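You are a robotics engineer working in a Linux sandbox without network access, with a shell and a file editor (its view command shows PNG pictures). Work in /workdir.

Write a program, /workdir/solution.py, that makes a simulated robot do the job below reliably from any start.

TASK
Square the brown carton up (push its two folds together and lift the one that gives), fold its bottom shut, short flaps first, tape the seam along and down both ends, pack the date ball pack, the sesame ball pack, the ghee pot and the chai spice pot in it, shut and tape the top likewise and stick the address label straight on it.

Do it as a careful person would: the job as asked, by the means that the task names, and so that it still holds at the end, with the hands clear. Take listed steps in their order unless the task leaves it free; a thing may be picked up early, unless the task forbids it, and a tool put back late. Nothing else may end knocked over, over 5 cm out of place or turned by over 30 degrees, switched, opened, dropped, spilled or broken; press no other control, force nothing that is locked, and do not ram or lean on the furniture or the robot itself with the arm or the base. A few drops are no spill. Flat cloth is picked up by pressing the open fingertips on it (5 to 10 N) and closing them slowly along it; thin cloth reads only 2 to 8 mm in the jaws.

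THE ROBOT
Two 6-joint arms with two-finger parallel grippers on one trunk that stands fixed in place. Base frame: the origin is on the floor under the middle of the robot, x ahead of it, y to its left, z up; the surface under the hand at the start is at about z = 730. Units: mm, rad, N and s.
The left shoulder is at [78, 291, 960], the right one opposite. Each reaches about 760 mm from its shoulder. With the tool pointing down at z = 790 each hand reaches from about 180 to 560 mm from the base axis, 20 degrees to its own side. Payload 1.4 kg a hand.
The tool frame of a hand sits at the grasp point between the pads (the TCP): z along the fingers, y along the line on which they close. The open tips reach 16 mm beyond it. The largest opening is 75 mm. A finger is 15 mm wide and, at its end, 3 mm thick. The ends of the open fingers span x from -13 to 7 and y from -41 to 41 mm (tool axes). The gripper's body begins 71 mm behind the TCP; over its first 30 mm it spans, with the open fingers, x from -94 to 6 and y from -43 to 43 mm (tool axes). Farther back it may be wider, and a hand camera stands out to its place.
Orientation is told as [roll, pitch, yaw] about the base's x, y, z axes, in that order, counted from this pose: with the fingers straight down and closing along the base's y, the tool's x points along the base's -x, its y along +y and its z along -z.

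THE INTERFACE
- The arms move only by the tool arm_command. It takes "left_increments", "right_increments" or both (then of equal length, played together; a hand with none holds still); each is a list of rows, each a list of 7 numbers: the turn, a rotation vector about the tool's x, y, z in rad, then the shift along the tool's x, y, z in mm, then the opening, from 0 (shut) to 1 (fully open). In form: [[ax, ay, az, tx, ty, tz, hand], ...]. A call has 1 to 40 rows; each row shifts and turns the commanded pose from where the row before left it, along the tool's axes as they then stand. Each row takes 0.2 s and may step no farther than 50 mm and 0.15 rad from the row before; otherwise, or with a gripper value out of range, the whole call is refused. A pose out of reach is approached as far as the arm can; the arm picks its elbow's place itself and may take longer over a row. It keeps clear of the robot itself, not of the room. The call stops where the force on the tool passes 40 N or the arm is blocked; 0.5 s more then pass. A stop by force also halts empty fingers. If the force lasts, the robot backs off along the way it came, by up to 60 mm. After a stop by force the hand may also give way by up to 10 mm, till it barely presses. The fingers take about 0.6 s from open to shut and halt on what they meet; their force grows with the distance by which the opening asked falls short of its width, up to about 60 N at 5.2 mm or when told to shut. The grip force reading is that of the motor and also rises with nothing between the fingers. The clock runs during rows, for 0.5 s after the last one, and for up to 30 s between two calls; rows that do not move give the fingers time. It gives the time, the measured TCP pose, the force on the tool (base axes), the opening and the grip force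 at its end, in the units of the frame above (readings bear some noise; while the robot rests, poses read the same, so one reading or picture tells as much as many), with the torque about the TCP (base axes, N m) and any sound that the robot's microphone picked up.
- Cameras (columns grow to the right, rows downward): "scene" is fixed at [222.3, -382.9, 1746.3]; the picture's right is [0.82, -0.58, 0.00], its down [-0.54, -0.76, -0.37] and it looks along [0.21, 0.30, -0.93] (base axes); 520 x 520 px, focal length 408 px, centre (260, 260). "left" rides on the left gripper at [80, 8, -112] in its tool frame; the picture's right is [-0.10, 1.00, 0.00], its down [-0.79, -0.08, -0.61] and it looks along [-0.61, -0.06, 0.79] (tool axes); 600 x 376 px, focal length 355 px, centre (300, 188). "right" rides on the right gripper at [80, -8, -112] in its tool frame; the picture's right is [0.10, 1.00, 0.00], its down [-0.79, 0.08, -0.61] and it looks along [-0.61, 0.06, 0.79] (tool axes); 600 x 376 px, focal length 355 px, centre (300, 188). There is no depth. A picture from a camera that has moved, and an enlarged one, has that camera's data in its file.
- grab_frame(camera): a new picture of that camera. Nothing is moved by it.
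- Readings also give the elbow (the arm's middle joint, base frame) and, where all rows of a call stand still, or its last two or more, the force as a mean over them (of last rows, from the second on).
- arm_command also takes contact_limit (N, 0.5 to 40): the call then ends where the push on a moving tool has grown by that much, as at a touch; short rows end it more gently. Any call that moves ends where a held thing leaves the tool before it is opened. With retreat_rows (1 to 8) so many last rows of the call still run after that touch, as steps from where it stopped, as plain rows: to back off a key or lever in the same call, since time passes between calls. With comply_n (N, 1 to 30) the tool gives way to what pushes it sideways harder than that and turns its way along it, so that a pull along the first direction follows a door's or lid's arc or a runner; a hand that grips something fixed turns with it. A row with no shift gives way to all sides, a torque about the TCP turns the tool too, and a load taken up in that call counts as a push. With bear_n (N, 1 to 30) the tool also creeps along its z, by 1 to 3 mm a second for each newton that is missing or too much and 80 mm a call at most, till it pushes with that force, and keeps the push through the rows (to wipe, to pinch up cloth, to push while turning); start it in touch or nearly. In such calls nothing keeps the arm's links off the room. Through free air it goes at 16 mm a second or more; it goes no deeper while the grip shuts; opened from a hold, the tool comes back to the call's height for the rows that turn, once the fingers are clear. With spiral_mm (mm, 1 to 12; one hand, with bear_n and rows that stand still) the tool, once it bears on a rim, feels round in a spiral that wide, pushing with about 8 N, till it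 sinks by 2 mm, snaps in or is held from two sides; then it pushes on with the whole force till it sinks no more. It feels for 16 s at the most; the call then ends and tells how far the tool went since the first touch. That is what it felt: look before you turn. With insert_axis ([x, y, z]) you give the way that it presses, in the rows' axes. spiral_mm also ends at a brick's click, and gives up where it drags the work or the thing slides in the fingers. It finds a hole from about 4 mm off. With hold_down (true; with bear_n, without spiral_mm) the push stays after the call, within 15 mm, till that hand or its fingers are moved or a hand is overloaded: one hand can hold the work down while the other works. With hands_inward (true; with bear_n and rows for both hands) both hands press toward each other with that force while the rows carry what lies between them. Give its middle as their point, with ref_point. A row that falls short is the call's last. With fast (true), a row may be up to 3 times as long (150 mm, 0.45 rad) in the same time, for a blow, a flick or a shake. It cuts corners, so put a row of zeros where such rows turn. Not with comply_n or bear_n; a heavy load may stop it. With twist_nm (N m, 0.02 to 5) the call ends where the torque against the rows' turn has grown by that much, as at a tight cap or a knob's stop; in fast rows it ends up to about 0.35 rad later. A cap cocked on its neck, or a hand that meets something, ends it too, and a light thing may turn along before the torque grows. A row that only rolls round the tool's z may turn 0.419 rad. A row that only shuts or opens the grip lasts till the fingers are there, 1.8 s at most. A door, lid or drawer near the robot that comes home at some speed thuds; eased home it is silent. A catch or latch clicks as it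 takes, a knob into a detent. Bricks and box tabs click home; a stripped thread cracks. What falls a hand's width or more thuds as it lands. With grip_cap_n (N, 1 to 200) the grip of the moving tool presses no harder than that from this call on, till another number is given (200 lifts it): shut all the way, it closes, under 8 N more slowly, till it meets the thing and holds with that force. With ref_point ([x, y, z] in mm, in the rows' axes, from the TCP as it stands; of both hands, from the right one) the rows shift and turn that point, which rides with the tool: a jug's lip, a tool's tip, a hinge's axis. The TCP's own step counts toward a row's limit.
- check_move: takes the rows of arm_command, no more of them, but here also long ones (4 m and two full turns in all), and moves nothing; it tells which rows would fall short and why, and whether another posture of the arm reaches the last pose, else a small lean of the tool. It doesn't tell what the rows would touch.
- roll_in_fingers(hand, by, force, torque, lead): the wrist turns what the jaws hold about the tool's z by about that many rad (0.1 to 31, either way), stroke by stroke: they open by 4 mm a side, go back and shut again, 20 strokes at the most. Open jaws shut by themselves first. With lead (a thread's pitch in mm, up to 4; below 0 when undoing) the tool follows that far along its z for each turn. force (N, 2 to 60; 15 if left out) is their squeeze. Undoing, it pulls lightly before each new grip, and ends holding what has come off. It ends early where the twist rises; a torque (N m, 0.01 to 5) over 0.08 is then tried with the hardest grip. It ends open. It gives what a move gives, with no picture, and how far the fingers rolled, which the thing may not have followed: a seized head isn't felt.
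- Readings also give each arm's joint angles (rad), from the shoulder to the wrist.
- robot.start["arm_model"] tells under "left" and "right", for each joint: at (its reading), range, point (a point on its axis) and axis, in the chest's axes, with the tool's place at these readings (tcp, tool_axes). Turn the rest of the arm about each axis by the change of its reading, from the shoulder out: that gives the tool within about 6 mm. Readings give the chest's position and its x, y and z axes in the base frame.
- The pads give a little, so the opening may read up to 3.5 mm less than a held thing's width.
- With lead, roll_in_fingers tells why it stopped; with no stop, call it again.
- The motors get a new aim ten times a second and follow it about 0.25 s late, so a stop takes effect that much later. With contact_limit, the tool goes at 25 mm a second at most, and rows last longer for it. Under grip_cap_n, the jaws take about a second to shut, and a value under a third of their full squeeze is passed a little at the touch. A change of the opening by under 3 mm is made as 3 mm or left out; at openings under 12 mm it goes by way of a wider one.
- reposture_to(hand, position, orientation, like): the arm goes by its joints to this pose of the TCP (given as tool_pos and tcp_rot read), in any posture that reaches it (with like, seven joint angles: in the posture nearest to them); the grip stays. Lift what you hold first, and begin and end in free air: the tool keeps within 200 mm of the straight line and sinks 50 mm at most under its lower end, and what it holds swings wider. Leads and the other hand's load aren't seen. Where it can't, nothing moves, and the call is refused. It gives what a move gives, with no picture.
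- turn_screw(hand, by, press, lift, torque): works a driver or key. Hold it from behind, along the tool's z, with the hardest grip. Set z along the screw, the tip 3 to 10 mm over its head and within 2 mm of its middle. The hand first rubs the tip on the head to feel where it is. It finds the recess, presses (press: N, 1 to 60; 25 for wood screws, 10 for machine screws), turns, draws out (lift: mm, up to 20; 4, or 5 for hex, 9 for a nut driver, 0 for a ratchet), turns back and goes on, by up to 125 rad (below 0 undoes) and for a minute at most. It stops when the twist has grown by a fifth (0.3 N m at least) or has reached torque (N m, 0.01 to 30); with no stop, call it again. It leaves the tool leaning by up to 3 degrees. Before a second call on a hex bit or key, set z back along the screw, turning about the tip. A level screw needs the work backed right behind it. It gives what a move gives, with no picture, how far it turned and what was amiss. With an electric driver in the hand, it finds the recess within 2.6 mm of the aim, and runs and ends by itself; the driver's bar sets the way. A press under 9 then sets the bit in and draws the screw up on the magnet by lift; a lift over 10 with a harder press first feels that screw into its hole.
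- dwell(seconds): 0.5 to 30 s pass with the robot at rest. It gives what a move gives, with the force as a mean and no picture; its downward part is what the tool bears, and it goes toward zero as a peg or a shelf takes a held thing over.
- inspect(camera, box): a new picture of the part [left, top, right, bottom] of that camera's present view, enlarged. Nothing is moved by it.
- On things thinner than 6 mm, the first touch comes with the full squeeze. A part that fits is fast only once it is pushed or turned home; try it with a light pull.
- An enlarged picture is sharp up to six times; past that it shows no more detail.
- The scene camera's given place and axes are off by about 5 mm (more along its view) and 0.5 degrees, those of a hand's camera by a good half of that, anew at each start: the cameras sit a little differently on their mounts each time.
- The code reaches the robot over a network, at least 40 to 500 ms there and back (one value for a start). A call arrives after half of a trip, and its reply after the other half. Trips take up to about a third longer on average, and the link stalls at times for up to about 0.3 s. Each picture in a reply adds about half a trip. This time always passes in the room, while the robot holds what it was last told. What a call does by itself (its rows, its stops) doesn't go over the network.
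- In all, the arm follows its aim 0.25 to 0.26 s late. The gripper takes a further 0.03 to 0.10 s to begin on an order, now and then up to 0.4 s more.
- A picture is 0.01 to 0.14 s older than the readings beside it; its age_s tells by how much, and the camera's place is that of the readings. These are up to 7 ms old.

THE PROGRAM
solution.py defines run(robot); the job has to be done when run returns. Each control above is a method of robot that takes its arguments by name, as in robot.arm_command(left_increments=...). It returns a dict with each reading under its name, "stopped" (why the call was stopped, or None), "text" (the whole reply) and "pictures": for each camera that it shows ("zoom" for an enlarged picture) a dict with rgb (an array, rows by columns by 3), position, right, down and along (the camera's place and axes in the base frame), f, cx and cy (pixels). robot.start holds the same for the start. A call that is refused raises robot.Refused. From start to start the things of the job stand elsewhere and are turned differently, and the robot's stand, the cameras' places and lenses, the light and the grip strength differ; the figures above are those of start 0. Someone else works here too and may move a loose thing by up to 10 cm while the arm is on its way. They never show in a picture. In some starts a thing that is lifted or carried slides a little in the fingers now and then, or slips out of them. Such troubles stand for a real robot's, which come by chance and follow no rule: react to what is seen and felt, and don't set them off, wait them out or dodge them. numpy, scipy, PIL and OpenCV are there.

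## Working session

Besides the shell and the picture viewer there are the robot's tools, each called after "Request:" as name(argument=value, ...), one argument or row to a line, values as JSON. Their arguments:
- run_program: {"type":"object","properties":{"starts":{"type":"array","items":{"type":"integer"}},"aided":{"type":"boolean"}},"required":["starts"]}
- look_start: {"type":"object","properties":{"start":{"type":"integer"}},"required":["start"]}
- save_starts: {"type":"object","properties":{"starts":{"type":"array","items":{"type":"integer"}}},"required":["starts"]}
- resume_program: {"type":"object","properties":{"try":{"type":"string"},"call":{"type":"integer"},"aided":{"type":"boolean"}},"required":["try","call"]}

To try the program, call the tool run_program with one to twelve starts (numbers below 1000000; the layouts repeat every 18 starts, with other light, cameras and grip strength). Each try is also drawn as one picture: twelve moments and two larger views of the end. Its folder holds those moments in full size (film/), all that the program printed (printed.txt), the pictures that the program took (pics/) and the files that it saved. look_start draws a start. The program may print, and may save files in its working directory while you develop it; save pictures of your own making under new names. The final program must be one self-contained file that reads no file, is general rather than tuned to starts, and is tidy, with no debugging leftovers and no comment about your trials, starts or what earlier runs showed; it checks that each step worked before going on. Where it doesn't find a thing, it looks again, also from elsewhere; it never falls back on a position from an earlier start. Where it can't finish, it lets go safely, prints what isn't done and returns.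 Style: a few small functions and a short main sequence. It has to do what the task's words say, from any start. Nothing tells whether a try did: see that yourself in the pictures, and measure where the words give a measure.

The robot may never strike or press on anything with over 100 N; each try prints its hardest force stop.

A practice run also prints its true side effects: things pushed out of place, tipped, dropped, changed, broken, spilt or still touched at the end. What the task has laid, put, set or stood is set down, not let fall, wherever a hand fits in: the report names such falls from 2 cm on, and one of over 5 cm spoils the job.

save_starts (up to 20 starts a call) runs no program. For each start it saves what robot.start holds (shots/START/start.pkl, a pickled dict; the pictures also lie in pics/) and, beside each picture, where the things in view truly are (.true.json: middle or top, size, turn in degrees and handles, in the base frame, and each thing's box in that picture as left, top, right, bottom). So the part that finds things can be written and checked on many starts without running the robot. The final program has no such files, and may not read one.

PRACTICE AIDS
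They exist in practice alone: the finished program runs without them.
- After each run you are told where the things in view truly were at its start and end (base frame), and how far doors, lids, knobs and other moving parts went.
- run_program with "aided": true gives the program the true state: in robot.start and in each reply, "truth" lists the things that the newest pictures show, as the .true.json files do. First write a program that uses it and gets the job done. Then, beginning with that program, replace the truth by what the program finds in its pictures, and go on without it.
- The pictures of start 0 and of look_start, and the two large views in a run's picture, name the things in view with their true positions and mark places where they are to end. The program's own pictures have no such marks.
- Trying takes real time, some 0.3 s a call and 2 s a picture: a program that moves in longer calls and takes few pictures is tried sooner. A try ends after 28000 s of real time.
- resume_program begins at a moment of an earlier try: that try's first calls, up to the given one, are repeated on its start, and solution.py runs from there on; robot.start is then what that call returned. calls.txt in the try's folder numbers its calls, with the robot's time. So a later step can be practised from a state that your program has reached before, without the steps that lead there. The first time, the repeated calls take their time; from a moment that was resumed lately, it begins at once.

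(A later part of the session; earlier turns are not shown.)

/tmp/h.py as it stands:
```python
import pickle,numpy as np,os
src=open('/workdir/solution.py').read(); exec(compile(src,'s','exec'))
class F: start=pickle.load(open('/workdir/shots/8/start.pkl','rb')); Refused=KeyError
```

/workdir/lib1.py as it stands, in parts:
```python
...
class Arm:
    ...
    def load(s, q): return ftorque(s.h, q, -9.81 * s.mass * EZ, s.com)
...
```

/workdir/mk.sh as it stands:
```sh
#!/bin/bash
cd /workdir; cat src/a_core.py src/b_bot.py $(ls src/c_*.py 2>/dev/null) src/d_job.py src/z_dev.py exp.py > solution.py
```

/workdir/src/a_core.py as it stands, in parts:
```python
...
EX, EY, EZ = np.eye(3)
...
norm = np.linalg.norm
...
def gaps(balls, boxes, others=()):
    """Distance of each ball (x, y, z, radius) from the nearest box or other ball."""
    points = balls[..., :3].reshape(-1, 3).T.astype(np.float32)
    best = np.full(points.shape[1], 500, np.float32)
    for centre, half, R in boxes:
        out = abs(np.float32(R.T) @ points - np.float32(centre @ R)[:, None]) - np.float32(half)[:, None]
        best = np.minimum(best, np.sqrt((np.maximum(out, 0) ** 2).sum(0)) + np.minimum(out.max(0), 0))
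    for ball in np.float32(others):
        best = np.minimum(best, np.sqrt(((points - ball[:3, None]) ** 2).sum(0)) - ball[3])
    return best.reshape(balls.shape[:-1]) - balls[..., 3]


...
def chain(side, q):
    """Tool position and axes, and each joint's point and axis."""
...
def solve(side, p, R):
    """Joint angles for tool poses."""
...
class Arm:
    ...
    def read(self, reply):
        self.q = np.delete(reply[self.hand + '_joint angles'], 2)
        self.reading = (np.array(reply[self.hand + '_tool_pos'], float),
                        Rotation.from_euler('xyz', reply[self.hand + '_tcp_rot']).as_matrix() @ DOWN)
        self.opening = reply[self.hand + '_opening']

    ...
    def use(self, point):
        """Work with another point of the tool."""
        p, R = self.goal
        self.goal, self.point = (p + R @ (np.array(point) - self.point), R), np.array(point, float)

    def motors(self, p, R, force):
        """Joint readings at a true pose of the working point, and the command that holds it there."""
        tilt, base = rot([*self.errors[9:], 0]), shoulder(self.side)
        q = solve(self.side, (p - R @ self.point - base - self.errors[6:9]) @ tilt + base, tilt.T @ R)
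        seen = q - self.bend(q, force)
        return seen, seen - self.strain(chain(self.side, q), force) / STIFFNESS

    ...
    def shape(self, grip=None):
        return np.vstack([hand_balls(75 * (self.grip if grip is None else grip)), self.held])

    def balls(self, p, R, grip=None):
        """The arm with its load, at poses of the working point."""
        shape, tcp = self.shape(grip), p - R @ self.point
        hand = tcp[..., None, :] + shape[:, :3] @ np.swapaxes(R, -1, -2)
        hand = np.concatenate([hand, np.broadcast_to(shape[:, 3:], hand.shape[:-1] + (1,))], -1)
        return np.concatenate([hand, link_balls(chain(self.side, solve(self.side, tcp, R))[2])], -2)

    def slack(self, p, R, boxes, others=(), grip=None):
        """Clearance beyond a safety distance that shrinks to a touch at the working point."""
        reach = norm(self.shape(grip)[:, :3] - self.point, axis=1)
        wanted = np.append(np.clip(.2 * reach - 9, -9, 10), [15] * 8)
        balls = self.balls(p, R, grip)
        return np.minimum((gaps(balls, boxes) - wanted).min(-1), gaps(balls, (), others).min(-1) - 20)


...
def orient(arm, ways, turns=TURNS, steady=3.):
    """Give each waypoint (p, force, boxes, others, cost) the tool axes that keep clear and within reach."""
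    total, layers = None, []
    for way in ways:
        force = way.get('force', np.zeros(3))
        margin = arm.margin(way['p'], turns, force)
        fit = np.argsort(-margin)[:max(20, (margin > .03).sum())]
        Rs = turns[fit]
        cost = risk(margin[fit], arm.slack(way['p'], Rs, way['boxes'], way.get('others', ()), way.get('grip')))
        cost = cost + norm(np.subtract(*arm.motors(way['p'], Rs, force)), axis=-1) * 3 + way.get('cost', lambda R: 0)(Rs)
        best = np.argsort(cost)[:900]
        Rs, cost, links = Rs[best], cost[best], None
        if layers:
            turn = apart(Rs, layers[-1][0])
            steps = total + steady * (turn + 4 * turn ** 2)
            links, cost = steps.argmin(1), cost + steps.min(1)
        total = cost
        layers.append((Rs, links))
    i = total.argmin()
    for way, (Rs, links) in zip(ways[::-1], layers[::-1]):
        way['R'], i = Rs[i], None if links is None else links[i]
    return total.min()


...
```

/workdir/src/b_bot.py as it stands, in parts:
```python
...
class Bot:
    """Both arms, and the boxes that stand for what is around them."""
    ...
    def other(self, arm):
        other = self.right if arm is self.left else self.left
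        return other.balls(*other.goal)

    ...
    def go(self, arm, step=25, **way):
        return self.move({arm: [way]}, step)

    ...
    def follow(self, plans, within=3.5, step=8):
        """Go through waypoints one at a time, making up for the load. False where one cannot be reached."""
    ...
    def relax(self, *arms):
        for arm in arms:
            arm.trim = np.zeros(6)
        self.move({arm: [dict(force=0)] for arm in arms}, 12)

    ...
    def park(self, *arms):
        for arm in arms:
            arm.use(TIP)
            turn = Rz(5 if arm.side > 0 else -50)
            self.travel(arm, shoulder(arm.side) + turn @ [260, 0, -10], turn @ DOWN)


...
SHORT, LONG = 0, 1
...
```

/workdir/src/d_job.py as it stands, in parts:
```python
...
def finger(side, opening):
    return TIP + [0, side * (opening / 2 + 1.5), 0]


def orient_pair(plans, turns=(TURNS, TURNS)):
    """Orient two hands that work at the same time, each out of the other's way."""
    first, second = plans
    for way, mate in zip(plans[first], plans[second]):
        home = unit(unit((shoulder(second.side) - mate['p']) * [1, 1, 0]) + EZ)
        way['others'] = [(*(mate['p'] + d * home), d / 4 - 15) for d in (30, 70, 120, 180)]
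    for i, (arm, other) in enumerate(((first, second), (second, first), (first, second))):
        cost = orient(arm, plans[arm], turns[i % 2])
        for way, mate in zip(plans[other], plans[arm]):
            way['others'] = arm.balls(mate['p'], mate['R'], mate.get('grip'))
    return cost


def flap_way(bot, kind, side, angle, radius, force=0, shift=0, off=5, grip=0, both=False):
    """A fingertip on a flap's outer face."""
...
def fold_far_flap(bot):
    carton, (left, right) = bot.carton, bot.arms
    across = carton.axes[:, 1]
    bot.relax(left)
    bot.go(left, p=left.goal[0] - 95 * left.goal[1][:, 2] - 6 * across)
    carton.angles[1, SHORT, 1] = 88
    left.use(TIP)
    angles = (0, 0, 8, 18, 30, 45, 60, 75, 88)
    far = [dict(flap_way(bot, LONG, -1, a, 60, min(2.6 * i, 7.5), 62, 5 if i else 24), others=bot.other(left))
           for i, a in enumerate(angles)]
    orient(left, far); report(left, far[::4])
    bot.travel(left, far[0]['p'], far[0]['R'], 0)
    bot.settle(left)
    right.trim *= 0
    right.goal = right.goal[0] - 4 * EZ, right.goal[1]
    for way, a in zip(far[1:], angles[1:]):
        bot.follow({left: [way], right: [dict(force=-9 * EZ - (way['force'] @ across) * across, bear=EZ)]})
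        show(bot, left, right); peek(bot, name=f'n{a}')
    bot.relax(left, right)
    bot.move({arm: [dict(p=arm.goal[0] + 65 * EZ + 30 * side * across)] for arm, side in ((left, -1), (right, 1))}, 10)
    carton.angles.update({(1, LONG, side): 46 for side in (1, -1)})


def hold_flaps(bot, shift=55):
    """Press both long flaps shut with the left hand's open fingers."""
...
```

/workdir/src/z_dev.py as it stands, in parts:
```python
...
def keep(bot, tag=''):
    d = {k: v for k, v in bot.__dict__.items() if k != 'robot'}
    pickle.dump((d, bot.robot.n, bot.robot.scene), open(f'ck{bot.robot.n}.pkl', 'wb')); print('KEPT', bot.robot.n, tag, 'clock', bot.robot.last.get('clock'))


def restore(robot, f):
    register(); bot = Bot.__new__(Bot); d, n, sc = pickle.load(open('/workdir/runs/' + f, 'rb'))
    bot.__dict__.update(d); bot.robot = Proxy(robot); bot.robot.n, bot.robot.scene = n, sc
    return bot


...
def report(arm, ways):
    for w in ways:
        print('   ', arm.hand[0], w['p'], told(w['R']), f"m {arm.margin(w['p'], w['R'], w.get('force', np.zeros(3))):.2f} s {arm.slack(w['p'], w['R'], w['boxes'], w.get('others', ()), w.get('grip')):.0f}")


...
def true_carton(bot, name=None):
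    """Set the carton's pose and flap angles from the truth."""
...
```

```bash
cd /workdir; cat > /tmp/t.py <<'EOF'
exec(open('/tmp/h.py').read())
data=pickle.load(open('/tmp/gd.pkl','rb'))
bot=Bot(F); l,r=bot.arms; l.point=r.point=np.zeros(3); l.grip=r.grip=0
S=np.vstack([l.shape(),np.c_[np.arange(8),np.zeros((8,3))]])
for P,c,Rr,k in data:
    if k<len(P):
        B=r.balls(c,Rr);A=l.balls(*P[k]); D=norm(A[:,None,:3]-B[:,:3],axis=-1)-A[:,None,3]-B[:,3]
        if D.min()>3:
            i,j=divmod(D.argmin(),D.shape[1]); p,R=P[k]
            print(k,round(D.min()),S[i],S[j],'r tcp in l',(c-p)@R,'l tcp in r',(p-c)@Rr, round(norm(A[-1,:3]-B[-1,:3])))
mins=[]
for P,c,Rr,k in data:
    B=r.balls(c,Rr); mins.append(min(gaps(l.balls(*w),(),B).min() for w in P[:k]))
print(np.percentile(mins,[0,10,25,50,75,100]))
EOF
python3 /tmp/t.py
```

```text
24 37 [-80.   0. -85.  17.] [-45.   7. -30.   7.] r tcp in l [-154.1  -37.4  -53.8] l tcp in r [-111.7   11.6  124.2] 191
38 11 [ -4.  -9. -46.   9.] [ -8.  29. -85.  17.] r tcp in l [ 38.5 -27.8  53.4] l tcp in r [ 17.2  53.  -44.7] 139
24 20 [-63.   9. -46.   9.] [-3.  2. 14.  2.] r tcp in l [-67.7  44.5 -28.7] l tcp in r [ 16.5 -16.6  82.7] 232
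37 17 [  88.    0. -120.   22.] [7. 0. 0. 0.] r tcp in l [ 12.4 109.9  17.3] l tcp in r [-110.1  -14.1  -14.6] 212
32 6 [-7.  3.  6.  3.] [ -8.  29. -85.  17.] r tcp in l [56.2 32.7 78. ] l tcp in r [ 18.6  44.  -89.6] 176
26 7 [-45.  -7. -30.   7.] [-32.  29. -85.  17.] r tcp in l [-18.1  25.1  57.5] l tcp in r [ 12.8  49.5 -40.6] 186
22 24 [-80.  29. -85.  17.] [-80.  29. -85.  17.] r tcp in l [-160.8  -22.9  -34.3] l tcp in r [-62.1 146.3  48.1] 123
21 25 [-43.3   9.  -46.    9. ] [ 3. -2. 14.  2.] r tcp in l [-50.1  55.4 -43.2] l tcp in r [ 3.7 17.4 84.4] 219
32 4 [-56. -29. -85.  17.] [-34.   5. -16.   5.] r tcp in l [-27.5 -59.6 -44.7] l tcp in r [11.2 21.8 75.5] 164
13 44 [-9. -2. 14.  2.] [ -8.  29. -85.  17.] r tcp in l [-14.9  17.4 139.3] l tcp in r [ 38.8  91.8 -99.9] 226
15 4 [-3. -2. 14.  2.] [7. 0. 0. 0.] r tcp in l [102.4  35.1 168.5] l tcp in r [ -87.4   44.1 -174.7] 225
29 10 [ -8. -29. -85.  17.] [-56.  29. -85.  17.] r tcp in l [ 37.2 -41.6  -0.4] l tcp in r [ 0.5 52.5 18.8] 144
25 7 [ -8. -29. -85.  17.] [-80.  29. -85.  17.] r tcp in l [  28.8 -127.1   29.9] l tcp in r [-131.4   18.4  -16.4] 133
11 32 [-80.  29. -85.  17.] [-16.   3.   6.   3.] r tcp in l [-130.5   59.8 -116.9] l tcp in r [-132.8   86.2   95.9] 279
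14 54 [-9. -2. 14.  2.] [ -8.  29. -85.  17.] r tcp in l [ 26.1 -39.9 150.8] l tcp in r [  15.9  104.2 -117.9] 220
34 35 [7. 0. 0. 0.] [  88.    0. -120.   22.] r tcp in l [-55.  -67.2   0.6] l tcp in r [ 60.1 -27.8  56.2] 235
[-49.7 -22.3 -16.3  -9.6  -0.7  59.9]
```

```bash
cd /workdir; cat > /tmp/t.py <<'EOF'
exec(open('/tmp/h.py').read())
data=pickle.load(open('/tmp/gd.pkl','rb'))
bot=Bot(F); l,r=bot.arms; l.point=r.point=np.zeros(3); l.grip=r.grip=1
S=l.shape(); n=len(S); cat=np.array(['tip' if s[2]>-20 else 'fin' if s[2]>-70 else 'body' if s[2]==-85 else 'cam' if s[0]==88 else 'brk' if s[2]==-125 else 'mot' for s in S]+['arm']*5+['wri']*3)
names=['tip','fin','body','mot','cam','brk','wri','arm']; ok={}; 
def table(A,B):
    D=norm(A[:,None,:3]-B[:,:3],axis=-1)-A[:,None,3]-B[:,3]
    T=np.array([[D[cat==a][:,cat==b].min() for b in names] for a in names]); return np.minimum(T,T.T)
OK=[];BAD=[]
for P,c,Rr,k in data:
    B=r.balls(c,Rr); OK.append(np.min([table(l.balls(*w),B) for w in P[max(0,k-12):k]],0))
    if k<len(P): BAD.append(table(l.balls(*P[k]),B))
M=np.min(OK,0); print(names); print(M.round())
BAD=np.array(BAD); e=(BAD-M).reshape(len(BAD),-1); print(np.sort(e.min(1)).round())
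print(np.sort(BAD.min((1,2))).round())
for b in BAD:
    if b.min()>10: i,j=divmod(b.argmin(),8); print(names[i],names[j],round(b.min()))
EOF
python3 /tmp/t.py
```

```text
['tip', 'fin', 'body', 'mot', 'cam', 'brk', 'wri', 'arm']
[[ -8. -15. -21. -27. -23. -10. -10.  60.]
 [-15. -20. -27. -26. -18. -17.  -7.  32.]
 [-21. -27. -30. -28. -35. -22.  -5.  31.]
 [-27. -26. -28.  10. -50. -15.  18.  51.]
 [-23. -18. -35. -50. -35. -23. -17.  45.]
 [-10. -17. -22. -15. -23.  -9.  15.  64.]
 [-10.  -7.  -5.  18. -17.  15.  20.  18.]
 [ 60.  32.  31.  51.  45.  64.  18.  53.]]
[-6. -6. -5. -5. -4. -4. -4. -3. -3. -3. -2. -2. -1. -1. -1.  0.  1.  1.  1.  1.  1.  1.  1.  2.  2.  2.  2.  3.  3.  3.  3.  4.  4.  4.  4.  4.  4.  4.  4.
  4.  4.  4.  4.  4.  4.  5.  5.  5.  5.  6.  6.  6.  6.  6.  6.  6.  8.  8.  8.  8.  8.  8.  9.  9. 11. 12. 12. 13. 14. 14. 14. 15. 19. 20. 22. 27. 32. 33.
 42. 53.]
[-34. -31. -31. -29. -29. -28. -26. -25. -25. -25. -25. -24. -23. -23. -23. -23. -23. -22. -22. -21. -21. -21. -20. -20. -20. -20. -20. -19. -19. -19. -19.
 -19. -19. -19. -18. -18. -18. -18. -18. -16. -15. -15. -15. -14. -14. -14. -14. -13. -13. -13. -13. -12. -11. -11. -11. -10. -10. -10.  -9.  -9.  -9.  -8.
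  -7.  -7.  -6.  -6.  -4.  -3.  -2.  -1.  -1.  -1.   1.   2.   6.  20.  25.  27.  35.  42.]
fin wri 20
tip cam 42
tip fin 27
tip wri 35
tip tip 25
```

```bash
cd /workdir
python3 - <<'EOF'
s=open('src/a_core.py').read()
s=s.replace('''    def slack(self, p, R, boxes, others=(), grip=None):
        """Clearance beyond a safety distance that shrinks to a touch at the working point."""
        reach = norm(self.shape(grip)[:, :3] - self.point, axis=1)
        wanted = np.append(np.clip(.2 * reach - 9, -9, 10), [15] * 8)
        balls = self.balls(p, R, grip)
        return np.minimum((gaps(balls, boxes) - wanted).min(-1), gaps(balls, (), others).min(-1) - 20)
''','''    def room(self, p, R, force, grip=None):
        """The arm where it is, and where its command lies as it pushes; the robot guards the latter."""
        tcp, turn = chain(self.side, solve(self.side, p - R @ self.point, R) - np.subtract(*self.motors(p, R, force)))[:2]
        return np.concatenate([self.balls(p, R, grip), self.balls(tcp + turn @ self.point, turn, grip)], -2)

    def slack(self, R, p, boxes, force=np.zeros(3), others=(), grip=None, **_):
        """Clearance beyond a safety distance that shrinks to a touch at the working point."""
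        reach = norm(self.shape(grip)[:, :3] - self.point, axis=1)
        wanted = np.append(np.clip(.2 * reach - 9, -9, 10), [15] * 8)
        slack = (gaps(self.balls(p, R, grip), boxes) - wanted).min(-1)
        return np.minimum(slack, gaps(self.room(p, R, force, grip), (), others).min(-1) - 22) if len(others) else slack
''')
s=s.replace("arm.slack(way['p'], Rs, way['boxes'], way.get('others', ()), way.get('grip')))","arm.slack(**dict(way, R=Rs)))")
s=s.replace('''    for ball in np.float32(others):
        best = np.minimum(best, np.sqrt(((points - ball[:3, None]) ** 2).sum(0)) - ball[3])
''','''    for some in np.array_split(np.float32(others).reshape(-1, 4), 8) if len(others) else ():
        squares = (points ** 2).sum(0) + (some[:, :3] ** 2).sum(1)[:, None] - 2 * some[:, :3] @ points
        best = np.minimum(best, (np.sqrt(abs(squares)) - some[:, 3:]).min(0, initial=500))
''')
open('src/a_core.py','w').write(s)
s=open('src/b_bot.py').read()
s=s.replace("return other.balls(*other.goal)","return other.room(*other.goal, other.force)")
open('src/b_bot.py','w').write(s)
s=open('src/z_dev.py').read()
s=s.replace("arm.slack(w['p'], w['R'], w['boxes'], w.get('others', ()), w.get('grip'))","arm.slack(**w)")
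open('src/z_dev.py','w').write(s)
s=open('src/d_job.py').read()
s=s.replace("arm.balls(mate['p'], mate['R'], mate.get('grip'))","arm.room(mate['p'], mate['R'], mate['force'], mate.get('grip'))")
s=s.replace('''    bot.relax(left)
    bot.go(left, p=left.goal[0] - 95''','''    right.trim *= 0
    for radius in (50, 43, 36):
        right.use(finger(-1, radius + 8))
        bot.go(right, 4, **flap_way(bot, LONG, 1, 90, radius, 11, 62, 2, (radius + 8) / 75))
    bot.relax(left)
    bot.go(left, p=left.goal[0] - 95''')
s=s.replace("""    right.trim *= 0
    right.goal = right.goal[0] - 4 * EZ, right.goal[1]
""","")
s=s.replace("""    far = [dict(flap_way(bot, LONG, -1, a, 60, min(2.6 * i, 7.5), 62, 5 if i else 24), others=bot.other(left))
           for i, a in enumerate(angles)]
""","""    far = [flap_way(bot, LONG, -1, a, 60, min(2.6 * i, 7.5), 62, 5 if i else 24) for i, a in enumerate(angles)]
    for way in far:
        way['others'] = right.room(*right.goal, -11 * EZ - (way['force'] @ across) * across)
""").replace("force=-9 * EZ - (way","force=-11 * EZ - (way")
open('src/d_job.py','w').write(s)
EOF
cat > exp.py <<'EOF'
def run(robot):
    bot = restore(robot, '040_start8/ck148.pkl'); l, r = bot.arms
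    fold_far_flap(bot); true_carton(bot, 'open'); keep(bot)
    bot.park(r); hold_flaps(bot); true_carton(bot, 'held'); keep(bot)
EOF
./mk.sh; python3 dry.py
```

```text
    l [527.2 -56.6 967.9] tilt 63 az -93 yaw -1 m 0.37 s 22
    l [478.6 -66.9 962.6] tilt 63 az -93 yaw -1 m 0.37 s 4
    l [445.1 -73.9 915.3] tilt 63 az -93 yaw -1 m 0.44 s 7
KEPT 166  clock 26
    l [430.4 -84.3 980.2] tilt 30 az -78 yaw -78 m 0.38 s 111
    l [430.2 -84.3 910.3] tilt 30 az -78 yaw -78 m 0.57 s 124
KEPT 174  clock 48
dry time 2.0 sim 48.2
```

Request:
resume_program(
  try="040_start8",
  call=148,
  aided=true,
)

```text
start 8: the program ran to its end; ended at 321 s after 46 calls; force stops 0; side effects: post carton back bottom is still touched; post carton front bottom is still touched; picture: runs/044_start8/film.png
truly, at the start (base frame, mm): brown carton middle [397.0, -88.0, 732.0], turned -104.0 degrees; date ball pack middle [422.0, 142.0, 761.0], turned -153.0 degrees; brown carton inside top [354.0, -77.0, 808.0], turned -104.0 degrees; sesame ball pack middle [383.0, 217.0, 761.0], turned -153.0 degrees; ghee pot middle [380.0, 322.0, 763.0], turned -153.0 degrees; chai spice pot middle [300.0, 281.0, 761.0], turned -153.0 degrees; address label middle [612.0, 22.0, 805.0], turned -66.0 degrees; order board middle [376.0, 231.0, 736.0], turned -153.0 degrees; brown carton front bottom flap middle [311.0, -66.0, 732.0], turned to 0.0 degrees (shut 90.0, open 0.0); brown carton left bottom flap middle [323.0, -33.0, 738.0], turned to 0.0 degrees (shut 90.0, open 0.0); brown carton left wall middle [405.0, -54.0, 738.0], turned to 2.0 degrees (shut 90.0, open 0.0); brown carton back bottom flap middle [273.0, -211.0, 741.0], turned to 0.0 degrees (shut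 90.0, open 0.0); brown carton back wall middle [360.0, -233.0, 741.0], turned to 178.0 degrees (shut 90.0, open 0.0); brown carton left top flap middle [488.0, -75.0, 738.0], turned to 0.0 degrees (shut 90.0, open 0.0); brown carton front top flap middle [483.0, -110.0, 732.0], turned to 0.0 degrees (shut 90.0, open 0.0); brown carton back top flap middle [446.0, -255.0, 741.0], turned to 0.0 degrees (shut 90.0, open 0.0)
truly, at the end (base frame, mm): brown carton middle [359.0, -155.0, 856.0], turned -76.0 degrees; date ball pack middle [422.0, 142.0, 761.0], turned -153.0 degrees; sesame ball pack middle [383.0, 217.0, 761.0], turned -153.0 degrees; address label middle [612.0, 22.0, 805.0], turned -66.0 degrees; brown carton left bottom flap middle [416.0, -69.0, 903.0], turned to 90.0 degrees (shut 90.0, open 0.0); brown carton left wall middle [409.0, -31.0, 856.0], turned to 87.5 degrees (shut 90.0, open 0.0); brown carton front bottom flap middle [396.0, -146.0, 907.0], turned to 90.3 degrees (shut 90.0, open 0.0); brown carton back bottom flap middle [473.0, -134.0, 907.0], turned to 90.3 degrees (shut 90.0, open 0.0); brown carton back wall middle [510.0, -125.0, 856.0], turned to 92.5 degrees (shut 90.0, open 0.0); brown carton right bottom flap middle [453.0, -211.0, 902.0], turned to 91.9 degrees (shut 90.0, open 0.0); brown carton left top flap middle [409.0, -32.0, 771.0], turned to 1.1 degrees (shut 90.0, open 0.0); brown carton front top flap middle [361.0, -154.0, 768.0], turned to 2.0 degrees (shut 90.0, open 0.0); brown carton right wall middle [461.0, -249.0, 856.0], turned to 87.5 degrees (shut 90.0, open 0.0); brown carton right top flap middle [461.0, -249.0, 772.0], turned to -0.0 degrees (shut 90.0, open 0.0); label feeder middle [636.0, 32.0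, 767.0], turned -66.0 degrees; red tape gun middle [395.0, -492.0, 759.0], turned 0.0 degrees
truly, parts that move: brown carton front bottom flap turns from 90 (shut) to 0 (open) degrees: 0 at the start, 0 to 90.6 on the way, 90.3 at the end; brown carton left bottom flap turns from 90 (shut) to 0 (open) degrees: 0 at the start, 0 to 111.7 on the way, 90 at the end; brown carton left wall turns from 90 (shut) to 0 (open) degrees: 2 at the start, 2 to 87.5 on the way, 87.5 at the end; brown carton back bottom flap turns from 90 (shut) to 0 (open) degrees: 0 at the start, -5 to 90.3 on the way, 90.3 at the end; brown carton back wall turns from 90 (shut) to 0 (open) degrees: 178 at the start, 92.5 to 178 on the way, 92.5 at the end; brown carton left top flap turns from 90 (shut) to 0 (open) degrees: 0 at the start, 0 to 1.1 on the way, 1.1 at the end; brown carton front top flap turns from 90 (shut) to 0 (open) degrees: 0 at the start, 0 to 5.3 on the way, 2 at the end; brown carton back top flap turns from 90 (shut) to 0 (open) degrees: 0 at the start, -0.6 to 2.9 on the way, 0.2 at the end
56] y-78 t90 bB19 bT0 bW93 fB90 fT4 lB90 lW87 rB92 rW87
166  l [478.5 -65.6 959.5] e [-0.1  1.3 -3.1] [0.4 0.2 0.5] F [-4.8 -2.3 -3.9] o 0.0
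166  r [389.2 -86.  907.4] e [ 0.  -0.1 -3. ] [-0.  -0.1  0. ] F [ 4.4  0.6 -7.4] o 45.2
  T 167 n30 C[362, -152, 856] y-78 t90 bB32 bT-0 bW93 fB90 fT5 lB90 lW87 rB92 rW87
171  l [465.8 -68.6 950.8] e [ 0.1  1.  -3.3] [ 0.4 -0.  -0.1] F [-4.3 -2.2 -3.2] o 0.0
171  r [388.1 -85.3 906.8] e [-1.   0.5 -3.6] [0.1 0.  0.2] F [ 3.4  0.1 -7.9] o 45.2
  T 172 n45 C[362, -153, 856] y-78 t90 bB46 bT-0 bW93 fB90 fT5 lB90 lW87 rB92 rW87
173  l [456.7 -70.8 941.7] e [ 1.4  1.  -0.8] [0.3 0.8 0.4] F [-2.7 -2.4 -4.7] o 0.0
173  r [388.2 -85.8 907. ] e [-0.9  0.  -3.4] [0.2 0.4 0.1] F [ 2.1 -0.4 -7.8] o 45.2
  T 174 n60 C[362, -153, 856] y-78 t90 bB59 bT-0 bW93 fB90 fT5 lB90 lW87 rB92 rT-0 rW87
175  l [450.3 -71.2 929.5] e [2.1 2.1 0.9] [-0.2  0.6  0. ] F [-0.4 -3.7 -5.9] o 0.0
175  r [388.7 -84.2 907.5] e [-0.4  1.7 -2.9] [0.5 0.1 0.2] F [ 0.5 -1.  -7.9] o 45.2
  T 176 n75 C[362, -153, 856] y-78 t90 bB71 bT-1 bW93 fB90 fT5 lB90 lW87 rB92 rT-0 rW87
177  l [446.6 -71.5 914.1] e [ 1.5  2.4 -1.2] [ 0.6 -0.3  0.7] F [ 0.6 -3.3 -5.6] o 0.0
177  r [388.2 -84.  907.1] e [-0.9  1.8 -3.3] [0.2 0.4 0.2] F [-0.9 -1.5 -8. ] o 45.2
  T 178 n88 C[362, -153, 856] y-78 t90 bB86 bT-1 bW93 fB90 fT5 lB90 lW87 rB92 rT-0 rW87
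  T 181 open C[361, -154, 856] y-77 t90 bB44 bT0 bW93 fB53 fT2 lB89 lW87 rB92 rT-0 rW87
   carton moved [-4.8 -1.7 -0. ] [-0.2 -0.3  0.3] res 7.2
KEPT 181  clock 296.2
    l [424.7 -85.7 980. ] tilt 30 az -78 yaw -78 m 0.43 s 118
    l [424.8 -85.9 910. ] tilt 30 az -78 yaw -78 m 0.60 s 127
186  l [425.8 -83.6 947.2] e [ 1.1  2.2 -2.9] [ 0.2 -0.3  0.3] F [ 0.2 -0.3 -1.4] o 74.9
  T 187  C[361, -154, 856] y-77 t90 bB47 bT0 bW93 fB53 fT2 lB89 lT1 lW87 rB92 rW87
188  l [427.  -84.9 933.4] e [ 2.2  0.9 -1.6] [ 0.2 -0.8  0.2] F [ 0.3 -0.7 -6.4] o 65.9
  T 189  C[361, -154, 856] y-77 t90 bB61 bT0 bW93 fB69 fT2 lB89 lT1 lW87 rB92 rW87
190  l [423.5 -85.1 914. ] e [-1.3  0.7 -8. ] [ 0.6  0.2 -0.5] F [  0.2   0.1 -10.8] o 53.4
  T 191  C[360, -155, 856] y-76 t90 bB90 bT1 bW93 fB90 fT2 lB90 lT1 lW87 rB92 rW87
192  l [423.1 -84.4 911.5] e [-1.7  1.5  1.4] [ 0.   0.1 -0.3] F [  1.9  -2.  -19.5] o 46.0
  T 193  C[359, -155, 856] y-76 t90 bB90 bT0 bW92 fB90 fT2 lB90 lT1 lW88 rB92 rW88
  T 194 held C[359, -155, 856] y-76 t90 bB90 bT0 bW92 fB90 fT2 lB90 lT1 lW88 rB92 rW88
   carton moved [-2.1 -0.3 -0. ] [0.2 0.3 0.3] res 7.0
KEPT 194  clock 320.4
```

```bash
cd /workdir && ls && cat src/a_core.py
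```

```text
D.npy
cal1.py
cal2.py
cal3.py
cal4.py
cal5.py
dry.py
exp.py
kin.py
lay.py
lib0.py
lib1.py
mk.sh
mont.py
obs8.pkl
pics
rect.py
runs
shots
solution.py
src
start0
t.py
t2.py
v
"""Square up, tape, pack, seal and label a carton with two arms. Units: mm, N, degrees unless noted."""
import cv2
import numpy as np
from scipy.optimize import least_squares
from scipy.sparse.csgraph import dijkstra
from scipy.spatial.transform import Rotation


class Failed(Exception):
    """A step did not work out."""


# ---------------------------------------------------------------- geometry

EX, EY, EZ = np.eye(3)
DOWN = np.diag([-1., 1., -1.])
norm = np.linalg.norm


def dot(a, b):
    return (a * b).sum(-1)


def unit(v):
    return v / norm(v, axis=-1, keepdims=True)


def rot(vector):
    return Rotation.from_rotvec(vector).as_matrix()


def rotvec(R):
    return Rotation.from_matrix(R).as_rotvec()


def Rx(angle):
    return rot(np.radians(angle) * EX)


def Ry(angle):
    return rot(np.radians(angle) * EY)


def Rz(angle):
    return rot(np.radians(angle) * EZ)


def arc(angle, a, b):
    """The direction that lies `angle` from a toward b."""
    return np.cos(np.radians(angle)) * a + np.sin(np.radians(angle)) * b


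def heading(v):
    return np.degrees(np.arctan2(v[1], v[0]))


def frame(x, z):
    return np.column_stack([x, np.cross(z, x), z])


def box(centre, size, R=np.eye(3)):
    return np.array(centre, float), np.array(size, float) / 2, R


def gaps(balls, boxes, others=()):
    """Distance of each ball (x, y, z, radius) from the nearest box or other ball."""
    points = balls[..., :3].reshape(-1, 3).T.astype(np.float32)
    best = np.full(points.shape[1], 500, np.float32)
    for centre, half, R in boxes:
        out = abs(np.float32(R.T) @ points - np.float32(centre @ R)[:, None]) - np.float32(half)[:, None]
        best = np.minimum(best, np.sqrt((np.maximum(out, 0) ** 2).sum(0)) + np.minimum(out.max(0), 0))
    for some in np.array_split(np.float32(others).reshape(-1, 4), 8) if len(others) else ():
        squares = (points ** 2).sum(0) + (some[:, :3] ** 2).sum(1)[:, None] - 2 * some[:, :3] @ points
        best = np.minimum(best, (np.sqrt(abs(squares)) - some[:, 3:]).min(0, initial=500))
    return best.reshape(balls.shape[:-1]) - balls[..., 3]


# ---------------------------------------------------------------- arm model (joint angles in rad)

Q_LOW = np.array([-2.583, -1.535, .035, -1.535, .2, -2.059])
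Q_HIGH = np.array([3.019, 2.059, 2.85, 1.535, 2.94, 2.059])
STIFFNESS = np.array([80, 80, 80, 10, 10, 10.])          # N m / rad of the joint servos
FRICTION = np.array([.4, .6, .6, .08, .05, .04])         # N m
FLEX = np.radians([.04, .04, .02, .4, .7, .7])           # per N m, unseen by the encoders
BACKLASH = np.radians([0, 0, 0, .15, .15, 0])
TIP = np.array([-3, 0, 16.])


def shoulder(side):
    return np.array([60, 300 * side, 960.])


def chain(side, q):
    """Tool position and axes, and each joint's point and axis."""
    q0, q1, q2, q3, q4, q5 = np.degrees(np.moveaxis(q, -1, 0))[..., None]
    out = arc(-side * q0, EX, EY)
    across, up = np.cross(EZ, out), EZ + 0 * out
    fore, hand, swing = q1 + q2 - 90, q1 + q2 + q3 - 90, side * (q4 - 90)
    base = shoulder(side) + 0 * out
    elbow = base + 20 * out + 264 * arc(q1, up, out)
    wrist = elbow + 245 * arc(fore, out, -up) + 60 * arc(fore, up, out)
    ahead, above = arc(hand, out, -up), arc(hand, up, out)
    knuckle = wrist + 74 * ahead
    z = arc(swing, ahead, across)
    y = arc(-side * q5, arc(swing, across, -ahead), above)
    x = np.cross(y, z)
    return (knuckle + 166.3 * z + 44 * x, np.stack([x, y, z], -1),
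            np.stack([base, base + 20 * out, elbow, wrist, knuckle, knuckle], -2),
            np.stack([-side * up, across, across, across, side * above, -side * z], -2))


def solve(side, p, R):
    """Joint angles for tool poses."""
    x, z = R[..., 0], R[..., 2]
    knuckle = p - 166.3 * z - 44 * x - shoulder(side)
    out = unit(knuckle * [1, 1, 0])
    pitch = np.arctan2(-z[..., 2], dot(z, out))
    r, h = dot(knuckle, out) - 20 - 74 * np.cos(pitch), knuckle[..., 2] + 74 * np.sin(pitch)
    span = np.hypot(r, h)
    q1 = np.arctan2(r, h) - np.arccos(np.clip((264 ** 2 + span ** 2 - 245 ** 2 - 60 ** 2) / (528 * span), -1, 1))
    fore = np.arctan2(264 * np.cos(q1) - h, r - 264 * np.sin(q1)) + np.arctan2(60, 245)
    level = -arc(np.degrees(pitch)[..., None], EZ, out)
    return np.stack([-side * np.arctan2(out[..., 1], out[..., 0]), q1, fore - q1 + np.pi / 2, pitch - fore,
                     np.pi / 2 + side * np.arcsin(np.clip(dot(z, np.cross(EZ, out)), -1, 1)),
                     -side * np.arctan2(dot(np.cross(level, x), z), dot(level, x))], -1)


def torques(links, force, at):
    """Joint torques of a force that acts at a point of the tool."""
    p, R, points, axes = links
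    return dot(np.cross((p + R @ at)[..., None, :] - points, np.asarray(force)[..., None, :]), axes) / 1000


def own_weight(links):
    _, R, points, axes = links
    middles = [*np.moveaxis(points[..., 1:, :] + points[..., [2, 3, 4, 5, 5], :], -2, 0) / 2]
    middles[4] = middles[4] + 80 * R[..., 2]
    return sum(dot(np.cross(c[..., None, :] - points, -9.81e-3 * mass * EZ), axes) * (np.arange(6) <= k + 1)
               for k, (mass, c) in enumerate(zip((1.2, 1., .45, .4, .7), middles)))


def hand_balls(opening):
    """The gripper and its camera as balls in the tool frame."""
    finger = ((14, 2, -11), (6, 3, -19), (-4, 4, -28), (-16, 5, -39), (-30, 7, -52), (-46, 9, -72), (-60, 11, -94))
    return np.array([(x, s * (opening / 2 + r), z, r) for z, r, back in finger for s in (1, -1)
                     for x in np.linspace(5 - r, back + r, 2 - back // 36)]
                    + [(x, y, -85, 17) for x in (-80, -56, -32, -8) for y in (-29, 0, 29)]
                    + [(-44, 0, -120, 36), (-44, 0, -150, 36), (88, 0, -120, 22)]
                    + [(x, 0, -125, 9) for x in (5, 25, 45, 62)], float)


def link_balls(points):
    shares = ((1, .6), (2, 0), (2, .25), (2, .5), (2, .75), (3, 0), (3, .5), (4, 0))
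    centres = np.stack([(1 - k) * points[..., i, :] + k * points[..., i + 1, :] for i, k in shares], -2)
    return np.concatenate([centres, np.full(centres.shape[:-1] + (1,), 44.)], -1)


class Arm:
    """One arm. `goal` is the true pose wanted of its working `point`, which is to push with `force`."""

    def __init__(self, hand, reply):
        self.hand, self.side = hand, 1 if hand == 'left' else -1
        self.errors = np.zeros(11)                       # joint offsets (rad), base shift, base tilt (rad)
        self.point, self.grip = TIP, 1.
        self.mass, self.centre, self.held = 0, np.zeros(3), np.zeros((0, 4))
        self.read(reply)
        self.restart()

    def read(self, reply):
        self.q = np.delete(reply[self.hand + '_joint angles'], 2)
        self.reading = (np.array(reply[self.hand + '_tool_pos'], float),
                        Rotation.from_euler('xyz', reply[self.hand + '_tcp_rot']).as_matrix() @ DOWN)
        self.opening = reply[self.hand + '_opening']

    def restart(self):
        """Go on from where the arm stands, as the robot does after a stop."""
        self.command, self.force, self.trim = self.reading, np.zeros(3), np.zeros(6)
        self.goal = self.pose()

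    def strain(self, links, force):
        return torques(links, -9.81 * self.mass * EZ, self.centre) - torques(links, force, self.point)

    def bend(self, q, force):
        links = chain(self.side, q)
        load = own_weight(links) + self.strain(links, force)
        return self.errors[:6] + FLEX * load + BACKLASH * np.tanh(load / .1)

    def tool(self, q=None):
        """The true tool pose at these joint readings."""
        q = self.q if q is None else q
        p, R = chain(self.side, q + self.bend(q, self.force))[:2]
        tilt, base = rot([*self.errors[9:], 0]), shoulder(self.side)
        return (p - base) @ tilt.T + base + self.errors[6:9], tilt @ R

    def pose(self):
        p, R = self.tool()
        return p + R @ self.point, R

    def correct(self, bear=np.zeros(3)):
        """Trim the command by what the point misses of its goal, except the way it bears on something."""
        miss = self.goal[0] - self.pose()[0]
        rest = (miss @ bear) * bear
        self.trim = self.trim + .7 * (self.motors(self.goal[0] - rest, self.goal[1], self.force)[0] - self.q)
        return norm(miss - rest)

    def use(self, point):
        """Work with another point of the tool."""
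        p, R = self.goal
        self.goal, self.point = (p + R @ (np.array(point) - self.point), R), np.array(point, float)

    def motors(self, p, R, force):
        """Joint readings at a true pose of the working point, and the command that holds it there."""
        tilt, base = rot([*self.errors[9:], 0]), shoulder(self.side)
        q = solve(self.side, (p - R @ self.point - base - self.errors[6:9]) @ tilt + base, tilt.T @ R)
        seen = q - self.bend(q, force)
        return seen, seen - self.strain(chain(self.side, q), force) / STIFFNESS

    def aim(self, p, R, force):
        command = self.motors(p, R, force)[1] + self.trim
        return chain(self.side, np.clip(command, Q_LOW + .004, Q_HIGH - .004))[:2]

    def felt(self):
        """The force that the working point exerts, from the servos' deflection."""
        links = chain(self.side, self.q)
        torque = STIFFNESS * (solve(self.side, *self.command) - self.q) + self.strain(links, np.zeros(3))
        levers = np.array([torques(links, e, self.point) for e in np.eye(3)]).T
        return np.linalg.lstsq(levers / FRICTION[:, None], torque / FRICTION, rcond=None)[0]

    def margin(self, p, R, force=np.zeros(3)):
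        """How far (rad) poses are from the arm's limits."""
        both = np.stack(self.motors(p, R, force))
        knuckle = p - R @ (self.point + [44, 0, 166.3]) - shoulder(self.side)
        return np.minimum(np.minimum(both - Q_LOW, Q_HIGH - both).min((0, -1)), norm(knuckle[..., :2], axis=-1) / 200 - .6)

    def shape(self, grip=None):
        return np.vstack([hand_balls(75 * (self.grip if grip is None else grip)), self.held])

    def balls(self, p, R, grip=None):
        """The arm with its load, at poses of the working point."""
        shape, tcp = self.shape(grip), p - R @ self.point
        hand = tcp[..., None, :] + shape[:, :3] @ np.swapaxes(R, -1, -2)
        hand = np.concatenate([hand, np.broadcast_to(shape[:, 3:], hand.shape[:-1] + (1,))], -1)
        return np.concatenate([hand, link_balls(chain(self.side, solve(self.side, tcp, R))[2])], -2)

    def room(self, p, R, force, grip=None):
        """The arm where it is, and where its command lies as it pushes; the robot guards the latter."""
        tcp, turn = chain(self.side, solve(self.side, p - R @ self.point, R) - np.subtract(*self.motors(p, R, force)))[:2]
        return np.concatenate([self.balls(p, R, grip), self.balls(tcp + turn @ self.point, turn, grip)], -2)

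    def slack(self, R, p, boxes, force=np.zeros(3), others=(), grip=None, **_):
        """Clearance beyond a safety distance that shrinks to a touch at the working point."""
        reach = norm(self.shape(grip)[:, :3] - self.point, axis=1)
        wanted = np.append(np.clip(.2 * reach - 9, -9, 10), [15] * 8)
        slack = (gaps(self.balls(p, R, grip), boxes) - wanted).min(-1)
        return np.minimum(slack, gaps(self.room(p, R, force, grip), (), others).min(-1) - 22) if len(others) else slack


# ---------------------------------------------------------------- planning

TURNS = np.array([Rz(way) @ Ry(-tilt) @ Rz(yaw - way) @ DOWN for tilt in range(0, 78, 7) for yaw in range(-180, 180, 15)
                  for way in np.linspace(0, 360, int(tilt * .55) + 1, endpoint=False)])


def risk(margin, slack):
    return 10 * np.maximum(.12 - margin, 0) / .12 + np.maximum(.3 - margin, 0) * 3 \
        + np.maximum(-slack, 0) + np.maximum(10 - slack, 0) / 10


def apart(A, B):
    """Angles (rad) between all rotations of two sets."""
    return np.arccos(np.clip((np.float32(A.reshape(-1, 9) @ B.reshape(-1, 9).T) - 1) / 2, -1, 1))


def orient(arm, ways, turns=TURNS, steady=3.):
    """Give each waypoint (p, force, boxes, others, cost) the tool axes that keep clear and within reach."""
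    total, layers = None, []
    for way in ways:
        force = way.get('force', np.zeros(3))
        margin = arm.margin(way['p'], turns, force)
        fit = np.argsort(-margin)[:max(20, (margin > .03).sum())]
        Rs = turns[fit]
        cost = risk(margin[fit], arm.slack(**dict(way, R=Rs)))
        cost = cost + norm(np.subtract(*arm.motors(way['p'], Rs, force)), axis=-1) * 3 + way.get('cost', lambda R: 0)(Rs)
        best = np.argsort(cost)[:900]
        Rs, cost, links = Rs[best], cost[best], None
        if layers:
            turn = apart(Rs, layers[-1][0])
            steps = total + steady * (turn + 4 * turn ** 2)
            links, cost = steps.argmin(1), cost + steps.min(1)
        total = cost
        layers.append((Rs, links))
    i = total.argmin()
    for way, (Rs, links) in zip(ways[::-1], layers[::-1]):
        way['R'], i = Rs[i], None if links is None else links[i]
    return total.min()


def route(arm, p, R, boxes, others):
    """Waypoints to a pose, straight in joint space between detours that keep clear of everything."""
    poses = [arm.goal, (p, R)]
    for at, turn in poses[:2]:
        back, home = -turn[:, 2], unit((shoulder(arm.side) - at) * [1, 1, 0])
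        poses += [(at + d * v, turn) for d in (40, 90, 160) for v in (EZ, back, EZ + home, back + EZ)]
    poses += [(shoulder(arm.side) + Rz(way) @ [r, 0, z], Rz(way) @ Ry(-tilt) @ Rz(roll) @ DOWN)
              for way in range(-60, 61, 20) for r, z, tilt in ((330, 0, 20), (420, 130, 55)) for roll in (-70, 0, 70)]
    at, turn = map(np.array, zip(*poses))
    nodes = solve(arm.side, at - turn @ arm.point, turn)[(arm.margin(at, turn) > .03) | (np.arange(len(at)) < 2)]
    length = norm((nodes[:, None] - nodes) * [500, 400, 300, 250, 200, 130], axis=-1)
    cost, legs = length + 40, {}
    for _ in range(250):
        before, path = dijkstra(cost, indices=0, return_predecessors=True)[1], [1]
        while path[0]:
            path.insert(0, before[path[0]])
        unknown = [leg for leg in zip(path, path[1:]) if leg not in legs]
        for i, j in unknown:
            tcp, turn = chain(arm.side, np.linspace(nodes[i], nodes[j], int(length[i, j] / 14) + 2)[1:])[:2]
            at = tcp + turn @ arm.point
            balls = arm.balls(at, turn)
            gap = np.minimum(gaps(balls, boxes).min(-1), gaps(balls, (), others).min(-1) - 15)
            cost[i, j] += (np.maximum(28 - gap, 0) ** 2 / 6 + 300 * np.maximum(5 - gap, 0)
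                           + 3000 * np.maximum(-arm.margin(at, turn), 0)).sum()
            legs[i, j] = [dict(p=a, R=b) for a, b in zip(at[::-3], turn[::-3])][::-1]
        if not unknown:
            break
    return [way for leg in zip(path, path[1:]) for way in legs[leg]]
```

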